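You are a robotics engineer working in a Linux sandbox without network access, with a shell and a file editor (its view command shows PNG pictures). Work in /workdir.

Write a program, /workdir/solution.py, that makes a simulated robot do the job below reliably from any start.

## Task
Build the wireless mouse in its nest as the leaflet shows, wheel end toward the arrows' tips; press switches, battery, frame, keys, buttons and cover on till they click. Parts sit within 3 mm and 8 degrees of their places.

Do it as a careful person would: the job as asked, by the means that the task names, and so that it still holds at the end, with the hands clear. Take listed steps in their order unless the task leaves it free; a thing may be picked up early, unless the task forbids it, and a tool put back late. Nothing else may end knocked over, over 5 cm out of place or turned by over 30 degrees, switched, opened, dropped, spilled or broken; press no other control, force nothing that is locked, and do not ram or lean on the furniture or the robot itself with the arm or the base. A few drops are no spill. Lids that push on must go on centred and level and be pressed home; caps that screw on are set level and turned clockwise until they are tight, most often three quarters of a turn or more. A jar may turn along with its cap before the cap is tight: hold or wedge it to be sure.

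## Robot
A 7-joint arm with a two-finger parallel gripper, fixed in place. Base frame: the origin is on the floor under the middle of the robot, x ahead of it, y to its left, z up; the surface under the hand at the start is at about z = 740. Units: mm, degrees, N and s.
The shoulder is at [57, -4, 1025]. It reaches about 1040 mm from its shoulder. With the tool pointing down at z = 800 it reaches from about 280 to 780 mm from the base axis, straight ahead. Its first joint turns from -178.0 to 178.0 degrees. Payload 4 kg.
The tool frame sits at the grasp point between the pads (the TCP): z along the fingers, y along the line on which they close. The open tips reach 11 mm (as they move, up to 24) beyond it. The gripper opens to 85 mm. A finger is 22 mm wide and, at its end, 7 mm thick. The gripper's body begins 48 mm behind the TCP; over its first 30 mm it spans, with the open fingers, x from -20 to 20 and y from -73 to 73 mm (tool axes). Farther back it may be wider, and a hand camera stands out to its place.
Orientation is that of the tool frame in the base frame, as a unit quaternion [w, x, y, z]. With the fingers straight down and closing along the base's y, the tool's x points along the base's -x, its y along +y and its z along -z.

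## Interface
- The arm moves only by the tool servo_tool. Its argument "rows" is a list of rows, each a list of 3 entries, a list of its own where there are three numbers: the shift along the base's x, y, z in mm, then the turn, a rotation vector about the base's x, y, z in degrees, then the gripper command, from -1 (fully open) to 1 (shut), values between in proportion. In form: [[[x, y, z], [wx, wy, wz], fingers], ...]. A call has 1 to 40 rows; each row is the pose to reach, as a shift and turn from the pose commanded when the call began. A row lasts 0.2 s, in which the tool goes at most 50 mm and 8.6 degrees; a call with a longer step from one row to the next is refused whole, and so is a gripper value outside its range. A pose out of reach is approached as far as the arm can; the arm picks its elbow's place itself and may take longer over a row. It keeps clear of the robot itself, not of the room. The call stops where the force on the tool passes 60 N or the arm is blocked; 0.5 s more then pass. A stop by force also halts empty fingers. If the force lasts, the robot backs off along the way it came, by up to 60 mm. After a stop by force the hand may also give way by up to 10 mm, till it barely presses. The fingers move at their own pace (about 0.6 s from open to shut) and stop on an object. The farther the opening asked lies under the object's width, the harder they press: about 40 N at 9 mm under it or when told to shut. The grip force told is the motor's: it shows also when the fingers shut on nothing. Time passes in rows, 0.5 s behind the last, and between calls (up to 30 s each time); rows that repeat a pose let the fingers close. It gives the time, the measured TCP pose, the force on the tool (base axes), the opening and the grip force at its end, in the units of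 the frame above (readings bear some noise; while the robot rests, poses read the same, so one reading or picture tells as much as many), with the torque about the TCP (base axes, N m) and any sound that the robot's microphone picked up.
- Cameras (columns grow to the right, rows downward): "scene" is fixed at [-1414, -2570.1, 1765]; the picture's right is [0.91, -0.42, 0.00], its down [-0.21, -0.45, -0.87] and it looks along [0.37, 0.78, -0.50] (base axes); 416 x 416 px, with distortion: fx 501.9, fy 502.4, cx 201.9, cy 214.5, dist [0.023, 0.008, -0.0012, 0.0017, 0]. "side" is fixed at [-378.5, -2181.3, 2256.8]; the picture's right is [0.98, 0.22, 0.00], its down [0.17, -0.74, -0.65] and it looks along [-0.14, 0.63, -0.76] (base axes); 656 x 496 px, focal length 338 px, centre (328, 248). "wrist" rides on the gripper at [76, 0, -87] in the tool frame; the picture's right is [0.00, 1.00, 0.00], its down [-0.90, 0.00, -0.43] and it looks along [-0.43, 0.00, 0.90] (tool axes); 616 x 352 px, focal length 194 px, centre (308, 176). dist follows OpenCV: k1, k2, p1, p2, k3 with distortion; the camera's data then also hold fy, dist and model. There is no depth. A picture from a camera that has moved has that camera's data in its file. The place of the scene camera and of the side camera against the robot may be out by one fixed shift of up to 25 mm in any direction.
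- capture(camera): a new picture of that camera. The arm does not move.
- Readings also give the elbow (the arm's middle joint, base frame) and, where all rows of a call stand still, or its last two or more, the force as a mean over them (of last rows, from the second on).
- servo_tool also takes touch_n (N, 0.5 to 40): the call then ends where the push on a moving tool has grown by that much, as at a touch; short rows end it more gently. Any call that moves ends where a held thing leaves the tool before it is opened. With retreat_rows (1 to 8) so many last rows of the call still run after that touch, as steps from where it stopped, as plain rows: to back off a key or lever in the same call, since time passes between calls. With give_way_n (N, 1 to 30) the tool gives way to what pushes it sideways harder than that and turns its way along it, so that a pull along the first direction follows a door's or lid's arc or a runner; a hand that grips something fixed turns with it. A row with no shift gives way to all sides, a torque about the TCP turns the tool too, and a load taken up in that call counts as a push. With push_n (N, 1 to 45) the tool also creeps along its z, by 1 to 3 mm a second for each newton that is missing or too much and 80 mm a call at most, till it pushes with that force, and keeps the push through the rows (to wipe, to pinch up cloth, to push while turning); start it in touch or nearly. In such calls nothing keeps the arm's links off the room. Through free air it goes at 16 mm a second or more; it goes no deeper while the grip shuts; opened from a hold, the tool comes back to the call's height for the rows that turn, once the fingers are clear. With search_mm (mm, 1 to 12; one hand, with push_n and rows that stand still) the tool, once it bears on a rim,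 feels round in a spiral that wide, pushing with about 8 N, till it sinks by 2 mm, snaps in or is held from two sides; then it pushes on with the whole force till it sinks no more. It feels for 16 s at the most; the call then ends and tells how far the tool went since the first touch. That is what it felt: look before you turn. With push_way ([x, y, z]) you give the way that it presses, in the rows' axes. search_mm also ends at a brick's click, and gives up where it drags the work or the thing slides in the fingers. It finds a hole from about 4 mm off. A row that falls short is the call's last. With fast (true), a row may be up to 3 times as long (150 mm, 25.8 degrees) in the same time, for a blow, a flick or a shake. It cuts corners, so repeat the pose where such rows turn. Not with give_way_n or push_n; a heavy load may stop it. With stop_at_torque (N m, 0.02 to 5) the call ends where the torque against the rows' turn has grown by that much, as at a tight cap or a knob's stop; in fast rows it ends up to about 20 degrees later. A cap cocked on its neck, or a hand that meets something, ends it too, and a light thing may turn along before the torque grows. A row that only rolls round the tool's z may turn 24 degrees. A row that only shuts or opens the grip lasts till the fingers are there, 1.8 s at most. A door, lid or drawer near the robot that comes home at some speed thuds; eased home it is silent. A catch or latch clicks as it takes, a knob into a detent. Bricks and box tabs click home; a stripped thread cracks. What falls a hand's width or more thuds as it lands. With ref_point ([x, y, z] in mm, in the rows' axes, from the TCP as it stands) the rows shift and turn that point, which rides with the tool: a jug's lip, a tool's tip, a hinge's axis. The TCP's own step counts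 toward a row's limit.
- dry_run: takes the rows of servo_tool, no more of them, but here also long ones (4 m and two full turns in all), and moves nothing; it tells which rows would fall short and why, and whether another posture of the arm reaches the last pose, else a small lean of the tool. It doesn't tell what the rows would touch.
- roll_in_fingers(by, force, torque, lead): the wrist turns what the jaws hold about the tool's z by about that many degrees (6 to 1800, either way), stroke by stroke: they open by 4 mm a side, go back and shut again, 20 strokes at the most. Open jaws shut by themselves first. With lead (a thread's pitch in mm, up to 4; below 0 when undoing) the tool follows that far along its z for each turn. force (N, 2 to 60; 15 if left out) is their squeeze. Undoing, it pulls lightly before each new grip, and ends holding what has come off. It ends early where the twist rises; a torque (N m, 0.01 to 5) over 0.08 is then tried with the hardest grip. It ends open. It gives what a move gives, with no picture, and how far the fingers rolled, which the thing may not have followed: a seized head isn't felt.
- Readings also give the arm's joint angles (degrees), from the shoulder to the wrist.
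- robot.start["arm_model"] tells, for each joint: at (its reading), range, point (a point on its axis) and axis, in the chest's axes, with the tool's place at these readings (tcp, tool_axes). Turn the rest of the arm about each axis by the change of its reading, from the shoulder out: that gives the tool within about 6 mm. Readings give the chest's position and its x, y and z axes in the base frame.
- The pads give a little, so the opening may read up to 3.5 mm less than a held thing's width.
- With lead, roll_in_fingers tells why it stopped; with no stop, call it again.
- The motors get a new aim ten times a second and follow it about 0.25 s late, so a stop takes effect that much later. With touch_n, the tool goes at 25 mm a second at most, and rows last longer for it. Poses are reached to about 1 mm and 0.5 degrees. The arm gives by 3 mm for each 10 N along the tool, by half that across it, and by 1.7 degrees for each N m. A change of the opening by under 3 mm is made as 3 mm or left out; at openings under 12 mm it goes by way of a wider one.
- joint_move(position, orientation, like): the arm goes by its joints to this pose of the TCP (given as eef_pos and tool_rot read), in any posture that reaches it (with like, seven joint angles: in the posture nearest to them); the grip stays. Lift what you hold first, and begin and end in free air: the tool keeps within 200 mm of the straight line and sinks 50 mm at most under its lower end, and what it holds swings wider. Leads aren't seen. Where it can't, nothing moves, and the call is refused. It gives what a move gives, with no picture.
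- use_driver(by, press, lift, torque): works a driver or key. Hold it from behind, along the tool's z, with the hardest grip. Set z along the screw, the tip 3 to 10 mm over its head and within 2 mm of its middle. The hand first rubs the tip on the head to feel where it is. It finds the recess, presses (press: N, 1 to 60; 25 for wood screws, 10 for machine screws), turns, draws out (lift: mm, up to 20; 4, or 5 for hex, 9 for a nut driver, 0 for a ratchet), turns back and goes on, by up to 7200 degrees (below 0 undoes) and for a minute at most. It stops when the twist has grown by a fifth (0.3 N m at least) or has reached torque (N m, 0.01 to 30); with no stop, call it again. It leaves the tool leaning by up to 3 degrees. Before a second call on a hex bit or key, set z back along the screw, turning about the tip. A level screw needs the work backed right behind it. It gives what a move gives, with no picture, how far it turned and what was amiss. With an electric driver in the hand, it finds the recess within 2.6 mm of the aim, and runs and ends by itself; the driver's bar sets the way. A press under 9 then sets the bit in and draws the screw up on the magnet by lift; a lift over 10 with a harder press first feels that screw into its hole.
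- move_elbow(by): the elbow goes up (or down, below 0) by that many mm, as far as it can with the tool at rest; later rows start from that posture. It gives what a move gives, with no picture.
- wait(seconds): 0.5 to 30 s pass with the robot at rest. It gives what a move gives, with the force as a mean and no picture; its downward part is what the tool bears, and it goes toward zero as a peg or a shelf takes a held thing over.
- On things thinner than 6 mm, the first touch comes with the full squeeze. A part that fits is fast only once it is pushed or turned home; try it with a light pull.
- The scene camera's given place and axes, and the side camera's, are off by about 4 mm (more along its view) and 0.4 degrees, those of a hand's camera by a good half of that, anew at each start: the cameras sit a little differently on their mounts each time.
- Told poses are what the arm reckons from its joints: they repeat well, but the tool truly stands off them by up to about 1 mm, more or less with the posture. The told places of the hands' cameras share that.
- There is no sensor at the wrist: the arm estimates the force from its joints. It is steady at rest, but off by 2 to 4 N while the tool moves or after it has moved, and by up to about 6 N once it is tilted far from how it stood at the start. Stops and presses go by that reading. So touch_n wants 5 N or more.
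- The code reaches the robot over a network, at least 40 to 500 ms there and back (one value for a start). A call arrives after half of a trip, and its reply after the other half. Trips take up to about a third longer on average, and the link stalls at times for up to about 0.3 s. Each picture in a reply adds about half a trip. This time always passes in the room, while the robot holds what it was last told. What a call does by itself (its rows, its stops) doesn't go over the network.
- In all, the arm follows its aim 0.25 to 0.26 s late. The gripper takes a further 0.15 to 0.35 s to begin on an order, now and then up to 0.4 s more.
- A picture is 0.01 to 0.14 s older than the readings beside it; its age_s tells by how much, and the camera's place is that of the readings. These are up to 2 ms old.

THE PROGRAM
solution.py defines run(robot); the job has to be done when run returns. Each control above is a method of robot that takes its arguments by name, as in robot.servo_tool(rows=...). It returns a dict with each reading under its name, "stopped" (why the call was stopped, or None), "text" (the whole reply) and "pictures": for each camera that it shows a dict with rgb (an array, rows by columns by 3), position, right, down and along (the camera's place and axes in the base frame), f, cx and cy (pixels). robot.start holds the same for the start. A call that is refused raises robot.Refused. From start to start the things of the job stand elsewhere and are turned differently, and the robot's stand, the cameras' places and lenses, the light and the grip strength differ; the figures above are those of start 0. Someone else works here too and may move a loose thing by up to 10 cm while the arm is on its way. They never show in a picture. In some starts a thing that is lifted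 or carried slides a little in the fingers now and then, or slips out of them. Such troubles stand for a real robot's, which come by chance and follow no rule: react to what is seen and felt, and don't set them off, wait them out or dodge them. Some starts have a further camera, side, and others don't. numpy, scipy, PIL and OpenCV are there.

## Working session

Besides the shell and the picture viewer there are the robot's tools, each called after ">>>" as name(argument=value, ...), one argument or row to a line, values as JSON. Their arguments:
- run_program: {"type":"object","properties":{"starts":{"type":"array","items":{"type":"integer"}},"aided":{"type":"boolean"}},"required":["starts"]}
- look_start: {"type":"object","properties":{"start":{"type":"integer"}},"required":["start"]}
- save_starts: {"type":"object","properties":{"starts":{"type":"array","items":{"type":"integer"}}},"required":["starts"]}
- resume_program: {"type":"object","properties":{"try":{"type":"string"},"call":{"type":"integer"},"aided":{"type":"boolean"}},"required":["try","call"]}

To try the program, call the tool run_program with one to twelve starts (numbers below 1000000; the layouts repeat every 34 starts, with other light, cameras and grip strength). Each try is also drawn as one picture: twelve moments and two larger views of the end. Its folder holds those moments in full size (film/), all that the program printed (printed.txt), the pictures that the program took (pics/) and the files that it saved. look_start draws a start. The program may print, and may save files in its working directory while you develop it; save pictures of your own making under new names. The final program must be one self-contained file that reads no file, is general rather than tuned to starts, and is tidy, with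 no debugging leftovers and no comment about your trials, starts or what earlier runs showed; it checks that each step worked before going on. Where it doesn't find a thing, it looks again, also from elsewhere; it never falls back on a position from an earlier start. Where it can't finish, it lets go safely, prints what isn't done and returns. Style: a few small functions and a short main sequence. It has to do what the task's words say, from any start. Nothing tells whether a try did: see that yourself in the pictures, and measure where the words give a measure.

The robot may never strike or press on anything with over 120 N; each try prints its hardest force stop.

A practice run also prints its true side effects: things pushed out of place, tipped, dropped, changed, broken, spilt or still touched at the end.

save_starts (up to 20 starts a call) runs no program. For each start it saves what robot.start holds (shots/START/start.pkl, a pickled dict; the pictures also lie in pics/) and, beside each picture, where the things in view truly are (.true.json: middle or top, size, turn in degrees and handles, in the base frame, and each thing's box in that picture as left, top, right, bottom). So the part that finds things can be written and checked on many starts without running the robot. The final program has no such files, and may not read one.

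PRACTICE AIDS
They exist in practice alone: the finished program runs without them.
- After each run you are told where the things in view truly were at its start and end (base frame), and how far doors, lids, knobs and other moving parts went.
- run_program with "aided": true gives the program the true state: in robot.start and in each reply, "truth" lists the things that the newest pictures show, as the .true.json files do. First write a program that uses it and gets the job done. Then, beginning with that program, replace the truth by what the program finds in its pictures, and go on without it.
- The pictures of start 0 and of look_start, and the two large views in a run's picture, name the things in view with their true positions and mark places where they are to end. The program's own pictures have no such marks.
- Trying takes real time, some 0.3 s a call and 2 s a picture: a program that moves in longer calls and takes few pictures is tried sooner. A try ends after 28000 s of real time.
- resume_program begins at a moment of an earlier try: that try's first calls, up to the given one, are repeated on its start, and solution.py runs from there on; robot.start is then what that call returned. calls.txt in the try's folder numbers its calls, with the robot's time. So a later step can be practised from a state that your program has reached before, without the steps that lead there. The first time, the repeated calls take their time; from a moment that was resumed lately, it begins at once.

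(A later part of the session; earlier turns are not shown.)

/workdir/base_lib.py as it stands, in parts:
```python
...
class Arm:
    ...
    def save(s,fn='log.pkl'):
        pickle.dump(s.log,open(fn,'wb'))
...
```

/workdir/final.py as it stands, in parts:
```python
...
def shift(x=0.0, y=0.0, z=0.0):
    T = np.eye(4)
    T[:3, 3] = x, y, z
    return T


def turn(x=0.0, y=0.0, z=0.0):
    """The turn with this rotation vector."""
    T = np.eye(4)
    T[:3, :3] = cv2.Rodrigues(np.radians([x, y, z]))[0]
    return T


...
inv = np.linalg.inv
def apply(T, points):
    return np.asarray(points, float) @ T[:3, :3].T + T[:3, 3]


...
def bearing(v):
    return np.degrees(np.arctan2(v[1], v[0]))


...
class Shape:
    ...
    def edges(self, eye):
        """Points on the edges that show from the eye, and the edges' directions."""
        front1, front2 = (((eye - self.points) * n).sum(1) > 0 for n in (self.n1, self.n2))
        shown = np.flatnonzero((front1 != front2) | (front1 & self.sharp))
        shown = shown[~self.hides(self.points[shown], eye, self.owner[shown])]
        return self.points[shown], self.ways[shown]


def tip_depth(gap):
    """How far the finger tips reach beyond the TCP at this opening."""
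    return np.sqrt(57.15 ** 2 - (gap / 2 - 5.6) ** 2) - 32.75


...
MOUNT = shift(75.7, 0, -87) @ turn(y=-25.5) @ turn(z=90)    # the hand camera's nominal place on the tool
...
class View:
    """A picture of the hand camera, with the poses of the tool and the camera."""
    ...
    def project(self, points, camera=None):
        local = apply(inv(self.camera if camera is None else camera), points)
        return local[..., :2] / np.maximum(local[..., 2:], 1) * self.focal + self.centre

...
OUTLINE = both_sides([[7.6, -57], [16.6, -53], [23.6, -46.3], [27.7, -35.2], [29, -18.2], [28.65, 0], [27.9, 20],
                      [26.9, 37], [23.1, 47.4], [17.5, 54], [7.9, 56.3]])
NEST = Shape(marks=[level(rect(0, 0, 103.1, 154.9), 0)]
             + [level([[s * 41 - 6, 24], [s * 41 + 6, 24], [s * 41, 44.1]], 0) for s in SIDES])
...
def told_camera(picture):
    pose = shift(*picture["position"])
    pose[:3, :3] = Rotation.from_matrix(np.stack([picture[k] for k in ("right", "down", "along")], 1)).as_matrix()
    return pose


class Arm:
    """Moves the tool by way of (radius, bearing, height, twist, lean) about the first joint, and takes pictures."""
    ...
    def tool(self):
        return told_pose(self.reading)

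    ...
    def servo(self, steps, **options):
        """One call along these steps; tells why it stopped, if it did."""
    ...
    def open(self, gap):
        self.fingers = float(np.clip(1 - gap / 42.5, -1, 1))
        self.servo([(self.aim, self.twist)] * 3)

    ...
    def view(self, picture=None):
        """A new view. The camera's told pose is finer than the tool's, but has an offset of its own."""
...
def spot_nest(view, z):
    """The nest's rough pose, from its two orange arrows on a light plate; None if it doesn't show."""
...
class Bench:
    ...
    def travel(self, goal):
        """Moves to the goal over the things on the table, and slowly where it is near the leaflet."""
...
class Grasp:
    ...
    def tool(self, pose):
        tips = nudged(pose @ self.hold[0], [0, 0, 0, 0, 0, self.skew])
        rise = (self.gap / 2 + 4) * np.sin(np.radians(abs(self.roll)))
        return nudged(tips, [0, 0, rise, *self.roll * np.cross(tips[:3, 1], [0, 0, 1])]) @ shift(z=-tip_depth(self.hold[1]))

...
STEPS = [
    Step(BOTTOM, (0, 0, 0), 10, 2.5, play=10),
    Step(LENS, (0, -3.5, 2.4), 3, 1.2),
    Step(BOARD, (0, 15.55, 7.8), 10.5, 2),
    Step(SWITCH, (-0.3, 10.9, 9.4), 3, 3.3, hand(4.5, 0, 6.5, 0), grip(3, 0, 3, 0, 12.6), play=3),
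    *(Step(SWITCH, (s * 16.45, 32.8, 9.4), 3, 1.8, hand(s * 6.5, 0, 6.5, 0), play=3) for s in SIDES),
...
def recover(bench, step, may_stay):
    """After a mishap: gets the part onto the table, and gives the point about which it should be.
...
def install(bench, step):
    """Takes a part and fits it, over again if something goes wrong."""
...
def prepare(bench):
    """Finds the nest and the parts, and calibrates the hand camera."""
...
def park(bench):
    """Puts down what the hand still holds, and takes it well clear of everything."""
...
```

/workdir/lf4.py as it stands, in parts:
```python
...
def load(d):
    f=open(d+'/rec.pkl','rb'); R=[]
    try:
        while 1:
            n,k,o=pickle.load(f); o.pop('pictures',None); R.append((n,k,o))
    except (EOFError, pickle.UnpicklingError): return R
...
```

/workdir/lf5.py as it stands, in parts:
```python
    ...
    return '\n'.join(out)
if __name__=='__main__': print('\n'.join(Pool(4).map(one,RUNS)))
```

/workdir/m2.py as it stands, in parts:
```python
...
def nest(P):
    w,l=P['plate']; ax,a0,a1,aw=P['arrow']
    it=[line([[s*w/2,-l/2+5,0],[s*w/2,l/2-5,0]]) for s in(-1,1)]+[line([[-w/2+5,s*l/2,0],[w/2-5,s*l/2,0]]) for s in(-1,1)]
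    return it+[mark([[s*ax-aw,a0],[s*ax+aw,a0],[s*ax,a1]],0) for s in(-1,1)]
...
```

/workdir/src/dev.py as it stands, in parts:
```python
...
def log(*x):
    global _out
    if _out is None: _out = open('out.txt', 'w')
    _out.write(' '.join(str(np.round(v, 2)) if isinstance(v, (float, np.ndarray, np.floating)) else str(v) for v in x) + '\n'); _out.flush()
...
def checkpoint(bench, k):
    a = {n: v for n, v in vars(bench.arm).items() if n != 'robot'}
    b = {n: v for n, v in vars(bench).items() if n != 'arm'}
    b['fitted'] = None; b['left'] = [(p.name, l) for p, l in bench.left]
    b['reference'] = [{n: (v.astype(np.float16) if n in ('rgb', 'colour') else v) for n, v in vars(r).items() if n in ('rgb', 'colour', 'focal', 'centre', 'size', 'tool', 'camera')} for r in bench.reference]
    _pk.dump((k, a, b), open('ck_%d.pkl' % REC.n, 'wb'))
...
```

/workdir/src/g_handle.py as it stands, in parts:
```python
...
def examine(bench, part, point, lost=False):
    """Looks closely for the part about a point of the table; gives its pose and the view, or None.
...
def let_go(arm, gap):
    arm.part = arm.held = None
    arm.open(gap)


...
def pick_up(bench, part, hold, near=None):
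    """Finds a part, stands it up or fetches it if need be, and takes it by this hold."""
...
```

View /workdir/v/seq.png

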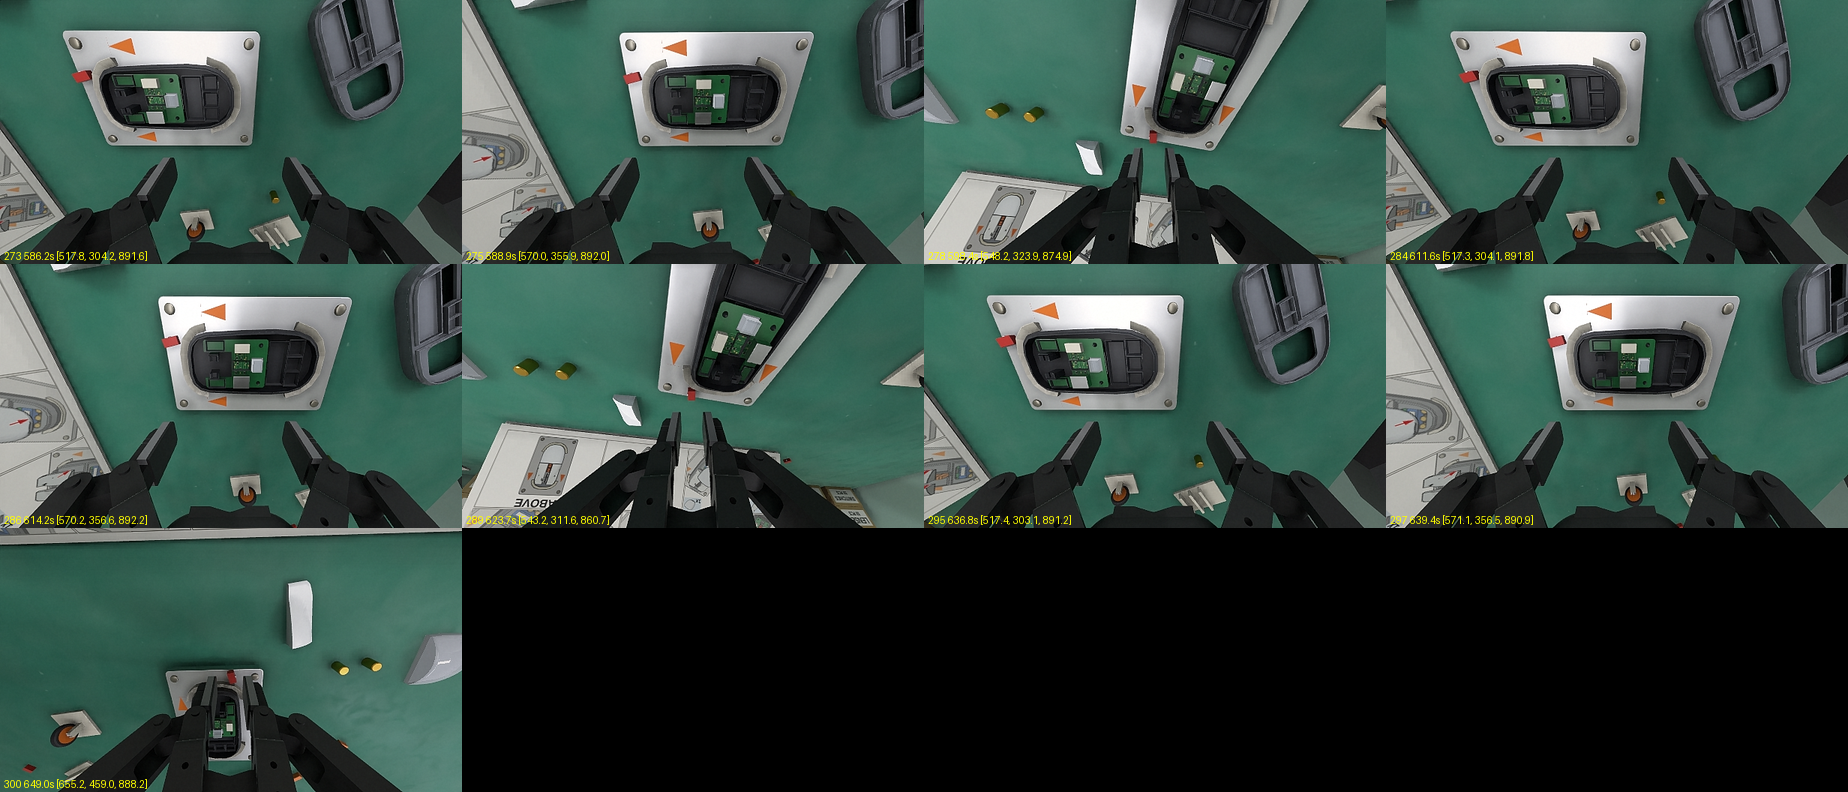

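```bash
cd /workdir; cat src/dev.py | sed -n 1,68p; cat mk.sh; sed -n 1,82p src/b_shapes.py
```

```text
# ---- development wrapper
import pickle as _pk, builtins as _b, traceback as _tb
_out = None
def log(*x):
    global _out
    if _out is None: _out = open('out.txt', 'w')
    _out.write(' '.join(str(np.round(v, 2)) if isinstance(v, (float, np.ndarray, np.floating)) else str(v) for v in x) + '\n'); _out.flush()
np.set_printoptions(suppress=True, precision=2, linewidth=200)
RESUME = None
LAST = 99
DROP = {}
def sabotage(bench, step):
    k = STEPS.index(step); arm = bench.arm
    if DROP.get(k):
        DROP[k] -= 1
        rng = np.random.default_rng(int(arm.reading['clock'] * 10))
        goal = bench.nest @ shift(rng.uniform(-28, 28), rng.uniform(-50, 50), 42 + rng.uniform(0, 10)) @ turn(z=rng.uniform(-60, 60)) @ inv(arm.held)
        if rng.uniform() < 0.5: goal = raised(bench.nest @ step.place @ inv(arm.held), max(step.entry, 10) + 14 - rng.uniform(0, 10))
        bench.travel(goal); let_go(arm, arm.gap + 15); arm.servo([(arm.aim, arm.twist)] * 3)
        raise Slip('DROPPED')
class Rec:
    def __init__(s, r):
        s._r = r; s.start = r.start; s.Refused = r.Refused; s.n = 0; s.f = open('rec.pkl', 'wb'); s.truth = r.start.get('truth')
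        _pk.dump(('start', {}, s.start), s.f)
    def __getattr__(s, name):
        def call(**kw):
            out = getattr(s._r, name)(**kw); s.n += 1
            if out.get('truth') is not None: s.truth = out['truth']
            _pk.dump((name, kw, out), s.f); s.f.flush()
            return out
        return call
def checkpoint(bench, k):
    a = {n: v for n, v in vars(bench.arm).items() if n != 'robot'}
    b = {n: v for n, v in vars(bench).items() if n != 'arm'}
    b['fitted'] = None; b['left'] = [(p.name, l) for p, l in bench.left]
    b['reference'] = [{n: (v.astype(np.float16) if n in ('rgb', 'colour') else v) for n, v in vars(r).items() if n in ('rgb', 'colour', 'focal', 'centre', 'size', 'tool', 'camera')} for r in bench.reference]
    _pk.dump((k, a, b), open('ck_%d.pkl' % REC.n, 'wb'))
def resumed():
    k, a, b = _pk.load(open('/workdir/runs/%s/ck_%d.pkl' % RESUME, 'rb'))
    REC.n = RESUME[1]
    for _ in range(REC.n): _pk.dump(('skip', {}, {}), REC.f)
    arm = Arm.__new__(Arm); vars(arm).update(a); arm.robot = REC; arm.clicks = sum(s.press is not None for s in STEPS[:k])
    bench = Bench(arm); vars(bench).update(b)
    bench.fitted = STEPS[:k]
    if isinstance(b['reference'], list):
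        bench.reference = [View.__new__(View) for _ in range(2)]
        for r, o in zip(bench.reference, b['reference']): vars(r).update(o); r.rgb = r.rgb.astype(np.float32); r.colour = r.colour.astype(np.float32)
    else: bench.remember(bench.overview())
    bench.left = [l for l in bench.left if isinstance(l, tuple)]; bench.left = [(PARTS[[p.name for p in PARTS].index(n)], l) for n, l in bench.left]
    log('####'); build(bench, k)
_run = run
def run(robot):
    global REC
    REC = Rec(robot)
    try: resumed() if RESUME else _run(REC)
    except (Exception, SystemExit): log(_tb.format_exc()); print(_tb.format_exc()[-150:])
_NM={'bottom':'mouse bottom','lens':'sensor lens','board':'mouse board','switch':'micro switch','wheel':'scroll wheel','weight':'brass weight','battery':'battery pack','frame':'mouse frame','key':'speed key','left button':'left mouse button','right button':'right mouse button','cover':'palm cover'}
def truth(part, pose):
    c = apply(pose, (part.shape.corners.min(0) + part.shape.corners.max(0)) / 2)
    T = [t for t in (REC.truth or []) if t['name'] == _NM[part.name]]
    if not T: return 'T-'
    t = min(T, key=lambda t: np.linalg.norm(c - t['centre']))
    return 'T%s y%.0f t%s z%s' % (np.round(c - t['centre'], 1), wrap(bearing(pose[:, 1]) - 90 - t['yaw']), t['tilt'], t['foot_top_z'])
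def extra(r):
    known = ('stopped', 'text', 'clock', 'eef_pos', 'tool_rot', 'wrist_force', 'moment', 'finger_gap', 'grasp_force', 'joint angles', 'elbow', "joints allow a turn about the tool's z of", 'chest position', 'chest axes', 'truth', 'pictures')
    return [(k, v) for k, v in r.items() if k not in known and not k.startswith(('stopped in', 'mean force', 'stops so'))] + [l for l in r['text'].split('\n') if l.split(':')[0] not in r]
#!/bin/bash
# R="016_start5,160" X="DROP={3:1}" ./mk.sh [extra.py] : R resumes from a checkpoint, X = extra statement
cd /workdir; cat src/[a-k]_*.py $@ src/dev.py > solution.py
[ -n "$R" ] && echo "RESUME = ('${R%,*}', ${R#*,})" >> solution.py
[ -n "$X" ] && echo "$X" >> solution.py
python -c "import solution"


# ---------------------------------------------------------------- shapes

SIDES = (-1, 1)


def rect(x, y, width, length):
    return np.array([[-1, -1], [1, -1], [1, 1], [-1, 1]]) * [width / 2, length / 2] + [x, y]


def disc(x, y, radius, corners=16):
    angles = np.arange(corners) * 2 * np.pi / corners
    return np.c_[np.cos(angles), np.sin(angles)] * radius + [x, y]


def both_sides(half):
    half = np.array(half, float)
    return np.r_[half, half[::-1] * [-1, 1, 1][:half.shape[1]]]


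def level(outline, *heights):
    """The outline's corners at each of these heights."""
    return np.vstack([np.c_[outline, np.full(len(outline), z)] for z in heights])


def box(x, y, width, length, foot, top):
    return level(rect(x, y, width, length), foot, top)


class Shape:
    """A thing as the camera sees it, made of convex solids and flat marks.

    Sharp solids show all their edges and smooth ones their outline; hollow ones hide nothing, blocks only hide.
    Inner marks lie in the first smooth solid and show from below.
    """

    def __init__(self, sharp=(), smooth=(), hollow=(), blocks=(), marks=(), inner=()):
        self.corners = np.vstack([*sharp, *smooth, *hollow, *blocks, *marks])
        self.hulls = [ConvexHull(solid) for solid in [*sharp, *smooth, *blocks]]
        drawn = [*enumerate(self.hulls[:len(sharp) + len(smooth)]), *((-1, ConvexHull(solid)) for solid in hollow)]
        up = np.array([0.0, 0.0, 1.0])
        edges = [(a, b, up, -up, False, -1) for mark in marks for a, b in zip(mark, np.roll(mark, 1, 0))]
        edges += [(a, b, -up, -up, True, len(sharp)) for mark in inner for a, b in zip(mark, np.roll(mark, 1, 0))]
        for k, hull in drawn:
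            for (face, j), other in np.ndenumerate(hull.neighbors):
                n1, n2 = hull.equations[[face, other], :3]
                if other > face and n1 @ n2 < 0.99999:
                    ends = hull.points[np.delete(hull.simplices[face], j)]
                    edges.append((*ends, n1, n2, 0 <= k < len(sharp) and n1 @ n2 < 0.7, k))
        samples = []
        for a, b, *rest in edges:
            length = np.linalg.norm(b - a)
            count = int(length / 1.3) + 1
            samples += [(a + (b - a) * (i + 0.5) / count, (b - a) / length, *rest) for i in range(count)]
        self.points, self.ways, self.n1, self.n2, self.sharp, self.owner = map(np.array, zip(*samples))

    def hides(self, points, eye, owner=-1):
        """Which of these points are hidden from the eye by the shape."""
        rays = eye - points
        hidden = np.zeros(len(points), bool)
        for k, hull in enumerate(self.hulls):
            height = points @ hull.equations[:, :3].T + hull.equations[:, 3] + 0.02
            slope = rays @ hull.equations[:, :3].T + 1e-9
            enter = np.where(slope < 0, -height / slope, 0).max(1)
            leave = np.where(slope > 0, -height / slope, 1).min(1)
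            hidden |= (leave > np.maximum(enter, 0)) & (owner != k)
        return hidden

    def edges(self, eye):
        """Points on the edges that show from the eye, and the edges' directions."""
        front1, front2 = (((eye - self.points) * n).sum(1) > 0 for n in (self.n1, self.n2))
        shown = np.flatnonzero((front1 != front2) | (front1 & self.sharp))
        shown = shown[~self.hides(self.points[shown], eye, self.owner[shown])]
        return self.points[shown], self.ways[shown]


def tip_depth(gap):
    """How far the finger tips reach beyond the TCP at this opening."""
    return np.sqrt(57.15 ** 2 - (gap / 2 - 5.6) ** 2) - 32.75
```

```bash
cd /workdir; cat > rim.py <<'E'
import pickle, glob, numpy as np, cv2
from final import *
from PIL import Image
d='runs/050_start71'
f=open(d+'/rec.pkl','rb'); R=[pickle.load(f) for _ in range(48)]
k,a,b=pickle.load(open(d+'/ck_47.pkl','rb'))
views=[]
for n,kw,o in R:
    if n=='capture':
        p=o['pictures']['wrist']; tool=shift(*-np.median(a['offsets'],0))@told_camera(p)@inv(MOUNT); views.append(View(p,tool,a['mount'],85))
views=views[-8:-2]
S=5; g=np.stack(np.meshgrid(np.arange(-45,45,1/S),np.arange(78,20,-1/S)),-1)
rows=[]
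for sgn in (1,-1):
  out=[]
  for h in (3,5,7,9):
    P=apply(b['nest'],np.dstack([g*[1,sgn],np.full(g.shape[:2],h)]))
    ims=[cv2.remap(v.rgb.mean(2),v.project(P).astype(np.float32),None,cv2.INTER_CUBIC) for v in (views[0],views[3],views[1] if sgn>0 else views[4])]
    im=np.clip(np.dstack(ims),0,255).astype(np.uint8).copy()
    for x in range(-40,41,10):
        for y in range(30,80,10): cv2.circle(im,((x+45)*S,(78-y)*S),1,(255,0,0),-1)
    cv2.polylines(im,[np.int32((OUTLINE*[1,sgn]*[1,-1]+[45,78])*S)],True,(0,0,255))
    out.append(im)
  rows.append(np.hstack(out))
Image.fromarray(np.vstack(rows)).save('v/rim.png')
E
python rim.py
```

```text
(no output)
```

View /workdir/v/rim.png

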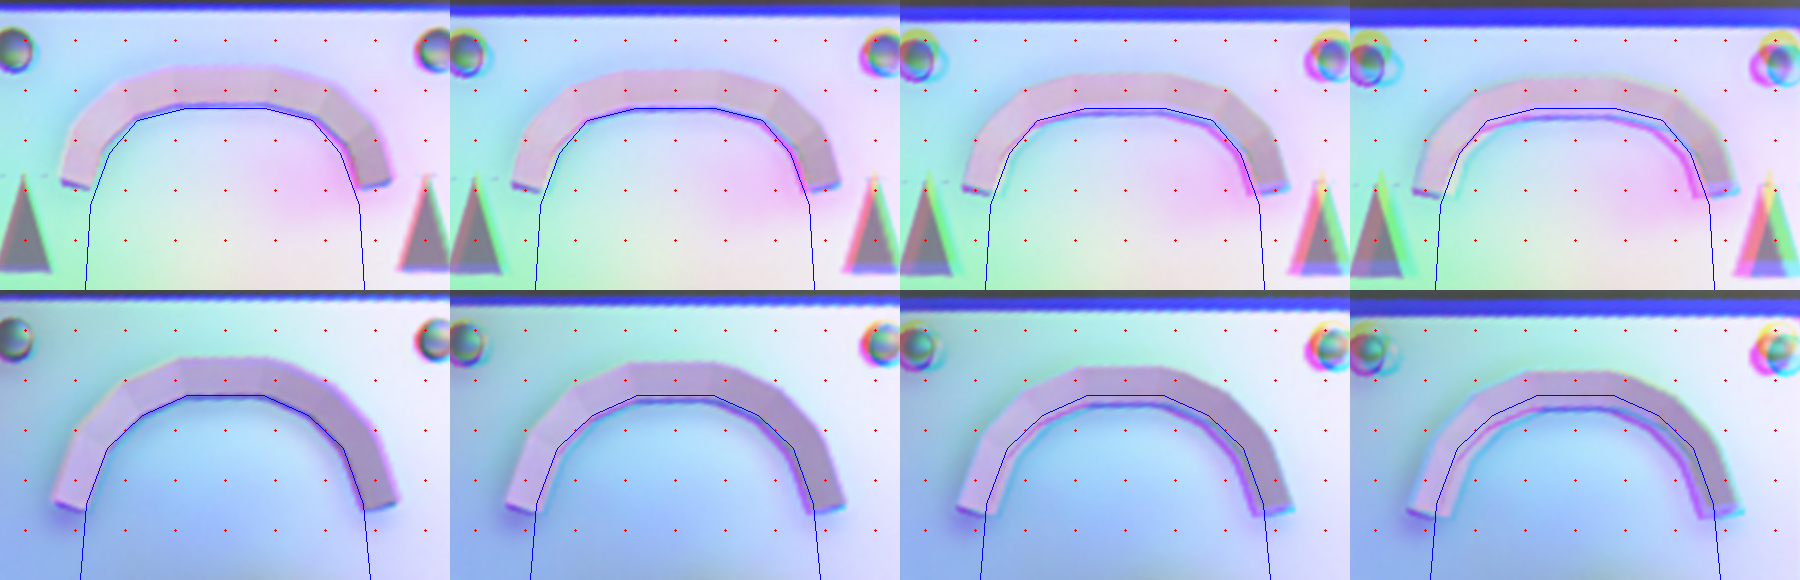

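```bash
cd /workdir; cat > src/x_plate.py <<'E'
def build(bench, first=0):
    if not first:
        prepare(bench)
        for k in range(3):
            checkpoint(bench, k); install(bench, STEPS[k])
    checkpoint(bench, 3)
    arm = bench.arm; rng = np.random.default_rng(int(bench.nest[0, 3] * 1000 + bench.nest[1, 3]) // 5000)
    if PLATE_FIRST:
        install(bench, STEPS[3])
    else:
      for k in (3, 12, 7, 10, 1 * 4, 12, 8, 3):
        step = STEPS[k]; near = None; bench.failed = []
        while True:
            p = rng.uniform([-52, -78], [52, 78]); yaw = rng.uniform(-50, 50)
            if abs(p[0]) > 36 or abs(p[1]) > 66 or (abs(p[0]) > 30 and abs(p[1]) > 50): break
        log('== drop', step.part.name, 'call', REC.n, p)
        try:
            pick_up(bench, step.part, step.hold, near)
            bench.travel(bench.nest @ shift(*p, 14) @ turn(z=yaw) @ inv(arm.held)); let_go(arm, arm.gap + 15); arm.servo([(arm.aim, arm.twist)] * 3)
        except Trouble as t: log('  TROUBLE before', t)
        for attempt in range(1, 13):
            try:
                near = recover(bench, step, False); found = examine(bench, step.part, near, lost=True)
                log('  NOTE rescued in', attempt, bool(found)); break
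            except Trouble as t:
                log('  TROUBLE', REC.n, t, 'in nest', (inv(bench.nest) @ arm.tool @ shift(z=tip_depth(arm.gap)))[:3, 3], arm.reading['stopped'], arm.reading['wrist_force'])
        else: log('  NOTE NOT RESCUED'); break
    park(bench)
PLATE_FIRST = False
E
X="PLATE_FIRST=True" ./mk.sh src/x_plate.py
```

```text
(no output)
```

>>> run_program(
  starts=[229],
  aided=true,
)

```text
start 229: the program ran to its end; ended at 755 s after 354 calls; force stops 0; side effects: none; picture: runs/053_start229/film.png
truly, at the start (base frame, mm): mouse bottom middle [450.0, 423.0, 749.0], turned -41.0 degrees; mouse board middle [287.0, 437.0, 757.0], turned -15.0 degrees; scroll wheel middle [395.0, 495.0, 758.0], turned 53.0 degrees; battery pack middle [585.0, 155.0, 746.0], turned 176.0 degrees; mouse frame middle [439.0, 225.0, 748.0], turned -102.0 degrees; left mouse button middle [591.0, 2.0, 748.0], turned -163.0 degrees; right mouse button middle [684.0, 397.0, 748.0], turned -38.0 degrees; board rest middle [285.0, 430.0, 746.0], turned -15.0 degrees; wheel stand middle [395.0, 495.0, 750.0], turned -37.0 degrees
truly, at the end (base frame, mm): mouse bottom middle [534.0, 364.0, 759.0], turned -45.0 degrees; sensor lens middle [531.0, 362.0, 759.0], turned -45.0 degrees; mouse board middle [545.0, 375.0, 763.0], turned -45.0 degrees; scroll wheel middle [395.0, 495.0, 758.0], turned 53.0 degrees; brass weight middle [358.0, 378.0, 747.0], turned 6.0 degrees; micro switch middle [240.0, 515.0, 743.0], turned -171.0 degrees; battery pack middle [585.0, 155.0, 746.0], turned 176.0 degrees; mouse frame middle [439.0, 225.0, 748.0], turned -102.0 degrees; speed key middle [523.0, 179.0, 743.0], turned -19.0 degrees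; speed key middle [618.0, 199.0, 743.0], turned 57.0 degrees; left mouse button middle [591.0, 2.0, 748.0], turned -163.0 degrees; board rest middle [285.0, 430.0, 746.0], turned -15.0 degrees; wheel stand middle [395.0, 495.0, 750.0], turned -37.0 degrees
```

```bash
cd /workdir; sed -n '/== switch/,$p' runs/053_start229/out.txt | cut -c1-210 | head -60
```

```text
== switch call 259
  examine switch blob 1 0.81 True True [535.97 511.72 741.65] -223.89 -0.0 T[-0.6 -0.9 -1.3] y-4 t90 z[740.0, 746.0]
  white [-0.01  0.74]
  grasp skew 0 roll 0 play 12 crowd 0.0 [698.57 -90.51   0.  ] 12.6
  grip t 563.0 12.7 12.6 [ 0.2  -0.15 -0.02] hover 0.88 [-0.43  0.52 -0.62]
  spot [716.  136.  738.7] 25 68
  examine switch blob 2 0.57 True True [713.07 133.76 738.7 ] 36.15 1.0 T[-0.9 -0.2 -1.8] y179 t0 z[740.0, 747.0]
  white [0.85 0.  ]
  grasp skew 0 roll 0 play 12 crowd 0.0 [669.22  24.49   0.  ] 12.6
  grip t 612.5 12.7 12.6 [-0.16  0.03 -0.2 ] hover 0.86 [-0.4  -0.3  -0.41]
  held [-0.88  0.12  0.  ] [ 0.01 -0.    0.27] 0.85 slid -1.85 0.84 T[-1.3 -1.6 -2.2] y179 t0 z[763.0, 770.0]
  held [ 0.29  0.05 -0.  ] [0.   0.02 0.06] 0.63 slid 8.36 0.8 T[-1.4 -0.4 -2. ] y180 t0 z[784.0, 791.0]
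  base [-0.24 -0.17  0.  ] -0.05 0.58
  DEPTH [-0.    0.79  3.7 ]
    servo [8, 3] [0. 0. 0.] stopped in row 2: it sank and bears again, or [1.3, 1.9, 2.0] 12.7 [('the tool went since the first touch', [-2.0, -3.0, 1.8])]
  NOTE SEARCH [ 0.69 -2.22  5.03] stopped in row 2: it sank and bears again, or is held from two sides; the commanded pose is now the measured one
  held [ 0.02  0.   -0.  ] [ 0.01  0.01 -0.34] 0.68 slid -9.6 0.84 T[-0.2  0.1 -1.9] y-180 t0 z[783.0, 790.0]
  base [ 0.31 -0.32  0.  ] -0.3 0.63
  DEPTH [0.29 0.43 3.29]
    servo [8, 3] [0. 0. 0.] stopped in row 2: it sank and bears again, or [0.9, -0.4, 0.9] 12.7 [('the tool went since the first touch', [-2.9, -1.3, 1.9])]
  NOTE SEARCH [-0.59 -1.8   4.88] stopped in row 2: it sank and bears again, or is held from two sides; the commanded pose is now the measured one
  TROUBLE 305 it won't go into its place t 652.9 in nest [ 2.94  7.63 47.4 ]
  spot [604.  296.  738.7] -25 0.34
  examine switch blob 2 0.66 True True [604.58 297.5  738.7 ] 3.83 1.0 T[-0.4  0.5 -1.8] y180 t0 z[740.0, 747.0]
  white [0.49 0.  ]
  grasp skew 0 roll 0 play 12 crowd 0.0 [623.08 -24.69  -0.  ] 12.6
  grip t 684.3 12.7 12.6 [-0.4   0.38 -0.12] hover 0.84 [-0.32 -0.06 -0.32]
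  held [-1.02  0.02 -0.  ] [0.   0.   0.13] 0.67 slid -3.85 0.66 T[-1.8 -0.4 -1.3] y180 t0 z[763.0, 770.0]
  held [-0.04 -0.14 -0.  ] [-0.02  0.    0.09] 0.79 slid 5.46 0.75 T[-1.3  0.9 -2.4] y180 t0 z[784.0, 791.0]
  base [ 0.22 -0.46  0.  ] -0.03 0.55
  DEPTH [0.16 0.5  3.42]
    servo [8, 3] [0. 0. 0.] stopped in row 2: it sank and bears again, or [2.2, 0.3, -0.2] 12.7 [('the tool went since the first touch', [-2.5, -1.9, 2.0])]
  NOTE SEARCH [-0.18 -1.71  4.82] stopped in row 2: it sank and bears again, or is held from two sides; the commanded pose is now the measured one
  held [-0.02 -0.09  0.  ] [-0.01 -0.    0.08] 0.83 slid -3.74 0.82 T[-1.2  0.9 -2.1] y180 t0 z[784.0, 791.0]
  base [ 0.16 -0.39  0.  ] 0.2 0.62
  DEPTH [-0.05  0.69  3.23]
  base [ 0.36 -0.26  0.  ] 0.23 0.55
  SEAT [ 0.94 -0.2   2.59] -1.39 0.83 T[ 0.3 -1.3  0.2] y-179 t0 z[761.0, 768.0]
  TOP 2.97
    servo [32] [0. 0. 0.] stopped in row 25: the force on the tool chan [0.0, -1.3, 4.1] 0.0 [('heard', 'snap')]
  PRESSED [0.75 0.29 1.47] CLICK
```

```bash
cd /workdir; sed -n '1,/== switch/p' runs/053_start229/out.txt | cut -c1-200 | head -60; for d in runs/0{39,42,43,44,50,53}_*; do echo "${d#runs/} $(grep -m1 calib $d/out.txt | sed 's/  */ /g' | awk '{print $NF}') $(grep -m1 DEPTH $d/out.txt| sed 's/.* \([^ ]*[0-9.]\) *\]/\1/') $(grep PRESSED $d/out.txt | head -1 | sed 's/.* \([^ ]*[0-9.]\) *\].*/\1/')"; done | tr -d ']' | column -c 200
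```

```text
  TROUBLE 42 the camera couldn't be calibrated on the nest
calib [  1.87 -10.95  -1.5   -0.     0.    -0.     0.15  -0.86   4.78   0.17   0.4    0.12] 0.7 [533.21 364.   748.7 ]
== bottom call 93
  examine bottom blob 1 0.6 True True [450.7  422.76 738.7 ] -40.7 1.0 T[ 0.5 -0.5 -1.3] y0 t0 z[740.0, 758.0]
  grasp skew 0 roll 0 play 12 crowd 0.0 [570.43   2.07  -0.  ] 57.6
  grip t 194.7 57.6 57.6 [-0.02  0.01  0.88] hover 0.51 [-0.4  -0.62 -0.74]
  held [-0.4  -0.07 -0.15] [ 0.09 -0.75  0.8 ] 0.55 slid 11.38 0.42 T[-0.2 -0.9 -0.2] y0 t1 z[761.0, 779.0]
  held [ 0.21 -0.01 -0.16] [ 0.04 -0.11 -0.04] 0.62 slid 11.89 0.45 T[-0.2 -0.1  0.2] y-0 t1 z[773.0, 792.0]
  base [-0.13 -0.57  0.  ] 0.12 0.67
  DEPTH [ 0.1  -0.02  1.23]
  base [ 0.33 -0.41  0.  ] 0.47 0.57
  SEAT [-0.06 -0.2   1.77] -0.26 0.71 T[-0.3 -0.9  0.5] y0 t0 z[750.0, 768.0]
== lens call 120
  examine lens blob 1 0.77 True True [540.57 555.55 738.7 ] -72.43 1.0 T[ 0.6 -0.4 -1. ] y180 t0 z[740.0, 753.0]
  grasp skew 0 roll 3 play 12 crowd 0.0 [729.61  58.85   0.  ] 7.4
  grip t 244.2 8.4 7.4 [0.01 0.15 0.85] hover 0.63 [ 0.02 -0.75 -0.61]
  spot [508.  472.  738.7] -25 0.0
  examine lens blob 2 0.6 True True [507.1 474.1 738.7] 21.98 1.0 T[ 0.1  0.1 -1. ] y-0 t0 z[740.0, 753.0]
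  grasp skew 0 roll 0 play 12 crowd 0.0 [651.46 -24.7   -0.  ] 7.4
  grip t 276.7 7.9 7.4 [-0.19 -0.15 -0.25] hover 0.69 [-0.32 -0.29 -0.48]
  held [-0.76  0.02  0.  ] [-0.01 -0.01  0.97] 0.78 slid -3.71 0.81 T[-0.4 -1.  -1.6] y-1 t3 z[762.0, 776.0]
  held [ 0.02 -0.02  0.  ] [-0.01 -0.01  0.39] 0.66 slid -2.82 0.74 T[-0.7 -0.4 -1.9] y-1 t3 z[776.0, 789.0]
  base [ 0.39 -0.2   0.  ] -0.25 0.63
  DEPTH [-0.26  0.07  0.27]
  base [ 0.18 -0.05  0.  ] 0.25 0.59
  SEAT [ 1.02 -0.11  1.03] 0.65 0.69 T[ 0.5 -0.4 -0.6] y-0 t0 z[752.0, 765.0]
== board call 156
  examine board blob 1 0.64 True True [286.78 436.26 749.5 ] -14.92 1.0 T[-0.3 -0.8 -2.3] y0 t0 z[752.0, 761.0]
  grasp skew 0 roll 0 play 12 crowd 0.0 [483.13 -79.29   0.  ] 13.8
  grip t 315.9 13.9 13.8 [-0.08 -0.3  -0.01] hover 0.6 [-0.79  0.13 -0.83]
  held [-0.54  0.16 -0.03] [-0.07  0.13 -0.83] 0.57 slid 6.46 0.61 T[-0.7 -1.  -1.4] y0 t1 z[774.0, 784.0]
  held [-0.08  0.18 -0.01] [-0.11  0.09 -0.59] 0.64 slid -5.03 0.63 T[-0.9 -0.6 -1. ] y1 t0 z[782.0, 792.0]
  base [ 0.39 -0.36  0.  ] -0.27 0.56
  DEPTH [0.17 0.51 9.43]
    servo [8, 3] [0. 0. 0.] stopped in row 2: it sank and bears again, or [0.6, -1.6, 1.2] 13.9 [('the tool went since the first touch', [-2.0, 1.9, -5.6])]
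  NOTE SEARCH [-2.74  0.37  3.66] stopped in row 2: it sank and bears again, or is held from two sides; the commanded pose is now the measured one
  held [-0.02 -0.06 -0.02] [-0.06  0.09  0.54] 0.65 slid 5.74 0.65 T[-1.4  0.  -1.4] y0 t0 z[782.0, 792.0]
  base [ 0.32 -0.37  0.  ] -0.25 0.56
  DEPTH [0.01 0.52 9.55]
    servo [8, 3] [0. 0. 0.] stopped in row 2: it sank and bears again, or [0.2, -2.3, 0.1] 13.9 [('the tool went since the first touch', [-2.3, 1.7, -5.8])]
  NOTE SEARCH [-2.46 -0.14  3.41] stopped in row 2: it sank and bears again, or is held from two sides; the commanded pose is now the measured one
  TROUBLE 181 it won't go into its place t 351.3 in nest [-18.7   11.27  54.5 ]
  spot [460.  456.  738.7] 0 0.18
  TROUBLE 183 it slipped out of the fingers t 356.3 in nest [-104.24   -1.06   74.2 ]
  changed [np.int64(55), np.int64(58)]
  on nest 0.34 0.04 [10.12 -3.06  5.  ] [ 0.6  -0.69 12.56] -38.61 [-0.53  0.2   0.83] T[ 50.1 -78.9  16.3] y-64 t0 z[740.0, 749.0]
  examine board point 2 0.26 True True [472.18 436.88 737.5 ] 17.14 1.0 T[-10.8  -5.2  -2.3] y-8 t0 z[740.0, 749.0]
  examine board new 2 0.49 True True [482.18 442.73 737.5 ] 25.93 1.0 T[-0.8  0.6 -2.3] y1 t0 z[740.0, 749.0]
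  grasp skew 0 roll 0 play 12 crowd 0.0 [593.86 -20.54   0.  ] 13.8
  grip t 418.9 13.9 13.8 [-0.16  0.49  0.87] hover 0.56 [-0.11 -0.99 -0.75]
  held [-0.51  0.35 -0.03] [ 0.11 -0.15 -0.42] 0.6 slid -7.79 0.58 T[-0.7 -1.2 -1.9] y1 t2 z[761.0, 772.0]
  held [ 0.02 -0.04 -0.02] [-0.02 -0.14  0.04] 0.63 slid -6.32 0.63 T[-0.4 -0.4 -1.3] y1 t2 z[783.0, 794.0]
  base [ 0.72 -0.22  0.  ] -0.23 0.55
  DEPTH [0.05 0.55 8.52]
    servo [8, 3] [0. 0. 0.] stopped in row 2: it sank and bears again, or [-0.2, -1.4, 1.6] 13.9 [('the tool went since the first touch', [-1.2, 3.1, -5.0])]
  NOTE SEARCH [-2.7   1.59  3.11] stopped in row 2: it sank and bears again, or is held from two sides; the commanded pose is now the measured one
  held [-0.02  0.27 -0.01] [-0.12 -0.01  0.06] 0.62 slid -7.44 0.65 T[-1.4 -0.5 -2.1] y1 t0 z[783.0, 793.0]
  base [ 0.4  -0.54  0.  ] -0.3 0.61
  DEPTH [0.18 0.93 8.77]
    servo [8, 3] [0. 0. 0.] stopped in row 2: it sank and bears again, or [0.1, -2.5, 1.6] 13.9 [('the tool went since the first touch', [-1.5, 2.3, -5.5])]bash: column: command not found
```

```bash
cd /workdir; grep -l "couldn't be calibrated" runs/*/out.txt; for d in runs/0{39,42,43,44,50,53}_*; do grep -m1 "^calib" $d/out.txt | sed 's/  */ /g;s/\[ /[/g' | sed "s/^calib/${d#runs/}/"; done | cut -c1-120 | awk '{printf "%s z%s m %s %s %s s%s | ", $1,$4,$8,$9,$10,$14; if(NR%3==0) print ""}'; echo; sed -n 75,161p src/c_view.py
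```

```text
runs/053_start229/out.txt
039_start12 z-0.1 m -1.41 -0.15 -4.19 s0.83 | 039_start2 z-0.02 m -0.61 -2.14 -0.01 s0.87 | 039_start27 z0.25 m 2.62 -3.06 -1.47 s0.87 | 
039_start28 z0.79 m -1.21 -1.47 -2.34 s0.84 | 039_start29 z-0.29 m -0.12 0.57 -3.12 s0.86 | 039_start30 z0. m 1.32 -1.09 1.88 s0.82 | 
039_start31 z0.06 m -0.12 -2.99 -0.45 s0.86 | 039_start32 z-0.22 m -0.33 0.24 -1.91 s0.85 | 039_start33 z0. m 0.86 -2.81 1.3 s0.83 | 
039_start8 z0.09 m -0.29 0.15 -1.84 s0.85 | 039_start9 z0.08 m -1.36 2.05 6.29 s] | 042_start26 z0.06 m 2.86 -3. 2.99 s] | 
042_start36 z0.37 m -0.16 -0.92 -0.61 s0.87 | 042_start41 z0.06 m -2.16 -0.59 2.58 s0.87 | 042_start49 z0. m 0.79 -2.61 1.06 s] | 
042_start52 z-0.35 m -0.42 0.43 -2. s0.79 | 042_start57 z0.47 m 1.22 1.87 3.7 s0.83 | 043_start68 z0.48 m 1.02 0.43 0.87 s0.84 | 
043_start69 z0.1 m -0.62 -2.54 1.69 s0.88 | 043_start71 z0.01 m 0.73 -2.06 -0.81 s0.85 | 043_start72 z-0.28 m 1.64 -1.05 0.84 s0.85 | 
043_start73 z-0.02 m -0.57 0.63 7.78 s0.81 | 043_start74 z0.57 m -2.09 0.11 0.51 s0.75 | 043_start75 z-0.14 m -0.87 1.4 -1.94 s0.84 | 
043_start78 z0.03 m 0.39 -1.71 0.94 s0.84 | 043_start79 z-0.24 m 0.23 0.24 0.48 s0.88 | 043_start81 z-0.69 m 1.39 -1.06 3.09 s0.77 | 
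043_start82 z0.41 m -0.77 -1.65 2.41 s0.85 | 043_start83 z0.07 m -1.21 -1.13 -1.16 s0.87 | 044_start102 z0.49 m 0.27 -0.8 -3.02 s0.87 | 
044_start105 z0.48 m -1.77 1.05 3.21 s0.83 | 044_start120 z0.17 m -0.94 -1.51 4. s0.86 | 044_start68 z0.44 m 1.26 0.4 0.88 s0.85 | 
044_start71 z-0. m 0.43 -2.07 -0.81 s0.83 | 044_start86 z0.19 m 1.44 1.06 3.51 s] | 050_start102 z0.4 m -0.07 -0.88 -2.99 s0.83 | 
050_start105 z0.46 m -1.6 1.02 3.21 s0.83 | 050_start136 z0.37 m 0.8 -0.49 4.32 s0.83 | 050_start139 z-0.06 m 0.23 -0.41 1.83 s0.84 | 
050_start204 z0.18 m -0.41 -3.14 0.1 s0.85 | 050_start58 z0.44 m 2.75 -0.81 -1.62 s0.85 | 050_start59 z-0.27 m -1.5 -2.6 -2.76 s0.84 | 
050_start68 z0.36 m 1.25 0.4 0.86 s0.85 | 050_start71 z-0.02 m 0.51 -2.08 -0.81 s0.83 | 053_start229 z-1.5 m 0.15 -0.86 4.78 s0.7 | 

    def edginess(self):
        """How much of an edge there is at each pixel, for eight directions of the edge."""
        down, right = np.gradient(cv2.GaussianBlur(self.rgb, (0, 0), 0.8), axis=(0, 1))
        angles = np.arange(8) * np.pi / 8
        rise = np.array([np.linalg.norm(down * np.cos(a) - right * np.sin(a), axis=2) for a in angles], np.float32)
        rise = np.maximum(rise - 1.3 * np.roll(rise, 4, 0) - 1, 0) * self.open
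        return rise / (rise + 5)

    def agreement(self, shape, pose, shifts):
        """How well the shape's edges lie on the picture's, in this pose moved by each of the shifts."""
        points, ways = shape.edges(apply(inv(pose), self.camera[:3, 3]))
        points, ahead = (apply(pose, p[::len(p) // 70 + 1]) for p in (points, points + ways))
        direction = np.rint(bearing((self.project(ahead) - self.project(points)).T) / 22.5).astype(int) % 8
        u, v = self.pixels(points + shifts[:, None])
        return self.edginess[direction, v, u].mean(1)

    def match(self, shape, pose, others, reach):
        """Pairs a shape's edges with the picture's: (points, pixels found, normals, strengths)."""
        eye = self.camera[:3, 3]
        points, ways = shape.edges(apply(inv(pose), eye))
        for other, place in [*others, (self.fingers, self.tool)]:
            if other is not shape or place is not pose:
                shown = ~other.hides(apply(inv(place) @ pose, points), apply(inv(place), eye))
                points, ways = points[shown], ways[shown]
        pixels = self.project(apply(pose, points))
        along = self.project(apply(pose, points + ways)) - pixels
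        scale = np.linalg.norm(along, axis=1)
        keep = (pixels > 4).all(1) & (pixels < self.size - 5).all(1) & (scale > 0.25 * np.median(np.r_[scale, 0]))
        points, pixels, along = points[keep], pixels[keep], along[keep] / scale[keep, None]
        if not keep.any():
            return points, pixels, along, np.zeros(0)
        normals = along[:, ::-1] * [-1, 1]
        steps = np.arange(-reach - 1, reach + 1.01, 0.25)
        lines = pixels[:, None] + steps[:, None] * normals[:, None]
        profile = sum(cv2.remap(self.light, (lines + s * along[:, None]).astype(np.float32), None, cv2.INTER_CUBIC)
                      for s in (-0.6, 0, 0.6)) / 3
        rise = np.linalg.norm(profile[:, 4:] - profile[:, :-4], axis=2)
        before, here, after, steps = rise[:, :-2], rise[:, 1:-1], rise[:, 2:], steps[3:-3]
        merit = (here >= before) * (here > after) * here ** 0.35 * np.exp(-0.5 * (steps / (0.6 * reach)) ** 2)
        best = np.arange(len(merit)), merit.argmax(1)
        a, b, c = before[best], here[best], after[best]
        offset = steps[best[1]] + np.clip(0.125 * (a - c) / np.minimum(a - 2 * b + c, -1e-9), -0.2, 0.2)
        grey = 255 * np.maximum(profile.mean((1, 2)), 0.003) ** (1 / 2.2)
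        contrast = b * 116 * (grey / 255) ** -1.2
        strength = np.clip((contrast - 3) / (6 + 0.1 * grey), 0, 1) * (merit[best] > 0)
        return points, pixels + offset[:, None] * normals, normals, strength


def align(scene, spread, reaches):
    """Finds the values that lay the models' edges on the pictures', and tells which share of them fits.

    scene(values) lists (view, camera, shape, pose, other bodies); spread is how far each value may be off zero.
    """
    values, spread = np.zeros(len(spread)), np.array(spread, float)
    for reach in reaches:
        pairs = []
        for view, camera, shape, pose, others in scene(values):
            view.camera = camera
            pairs.append(view.match(shape, pose, others, reach))

        def misfit(trial):
            return np.concatenate([((view.project(apply(pose, points), camera) - found) * normals).sum(1)
                                   for (view, camera, _, pose, _), (points, found, normals, _) in zip(scene(trial), pairs)])

        first, strength = misfit(values), np.concatenate([pair[3] for pair in pairs])
        slopes = np.stack([(misfit(values + nudge) - first) / 0.01 for nudge in 0.01 * np.eye(len(values))], 1)
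        step = np.zeros(len(values))
        for _ in range(6):
            weighted = slopes.T * strength / (1 + ((first + slopes @ step) / (0.3 * reach)) ** 2)
            step = -np.linalg.solve(weighted @ slopes + np.diag(spread ** -2), weighted @ first + values / spread ** 2)
        values = values + step
    return values, np.sum(strength * np.exp(-((first + slopes @ step) / 0.6) ** 2)) / max(len(strength), 10)


def nudged(pose, values, axes=np.eye(4)):
    """The pose, shifted along and turned about these axes through its own origin."""
    frame = axes.copy()
    frame[:3, 3] = pose[:3, 3]
    return frame @ shift(*values[:3]) @ turn(*values[3:6]) @ inv(frame) @ pose


def fit(shape, pose, views, spread, others=(), axes=np.eye(4), reaches=(3, 2, 1.5, 1.25)):
    """The pose near the given one at which the shape fits the pictures, and how well (0 to 1)."""
    values, score = align(lambda v: [(view, view.camera, shape, nudged(pose, v, axes), others) for view in views],
                          spread, reaches)
    return nudged(pose, values, axes), score
```

```bash
cd /workdir; cat > cal.py <<'E'
import pickle, glob, sys, numpy as np, cv2
import final as F
from final import *
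from PIL import Image
np.set_printoptions(suppress=True, precision=2, linewidth=200)
def calviews(d, which=0):
    """views of the which-th calibration, the start view"""
    f=open(d+'/rec.pkl','rb'); R=[]; n=0
    while n<21*(which+1)+4:
        R.append(pickle.load(f)); n+=R[-1][0]=='capture'
    class Rb: start=R[0][2]
    arm=Arm(Rb); v0=arm.view(Rb.start['pictures']['wrist']); V=[]
    for nm,kw,o in R[1:]:
        if 'eef_pos' in o: arm.reading=o
        if nm=='capture': V.append(arm.view(o['pictures']['wrist']))
    return v0,V
def overlay(view,cam,shapes):
    im=cv2.resize(view.rgb.astype(np.uint8),None,fx=2,fy=2,interpolation=cv2.INTER_CUBIC)
    for s,p in shapes:
        pts,_=s.edges(apply(inv(p),cam[:3,3]))
        for u in view.project(apply(p,pts),cam): cv2.circle(im,tuple(int(x) for x in np.rint((u+.5)*2-.5)),0,(255,0,0),-1)
    return im
if __name__=='__main__':
    v0,V=calviews('runs/053_start229',1)
    print(len(V),[int(v.tool[2,3]) for v in V])
    nests=[spot_nest(v,750.2) for v in [v0]+V[:3]+V[21:24]]
    print([None if n is None else (n[:3,3],bearing(n[:,1])-90) for n in nests])
    k,a,b=pickle.load(open('runs/053_start229/ck_93.pkl','rb'))
    cs=[v for v in V if v.tool[2,3]<840][:6]
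    ims=[overlay(v,v.tool@a['mount'],[(NEST,b['nest']),(v.fingers,v.tool)])[0:560,316:916] for v in cs]
    Image.fromarray(np.vstack([np.hstack(ims[:3]),np.hstack(ims[3:])])).save('v/cal.png')
E
python cal.py
```

```text
46 [950, 950, 949, 950, 950, 950, 950, 950, 950, 949, 950, 950, 949, 950, 805, 830, 798, 805, 829, 798, 1040, 950, 950, 950, 950, 949, 950, 950, 950, 950, 949, 950, 950, 950, 950, 805, 830, 798, 805, 830, 798, 804, 804, 811, 785, 782]
[(array([542.85, 357.46, 750.2 ]), np.float64(-45.06912365652104)), None, None, None, None, None, None]
```

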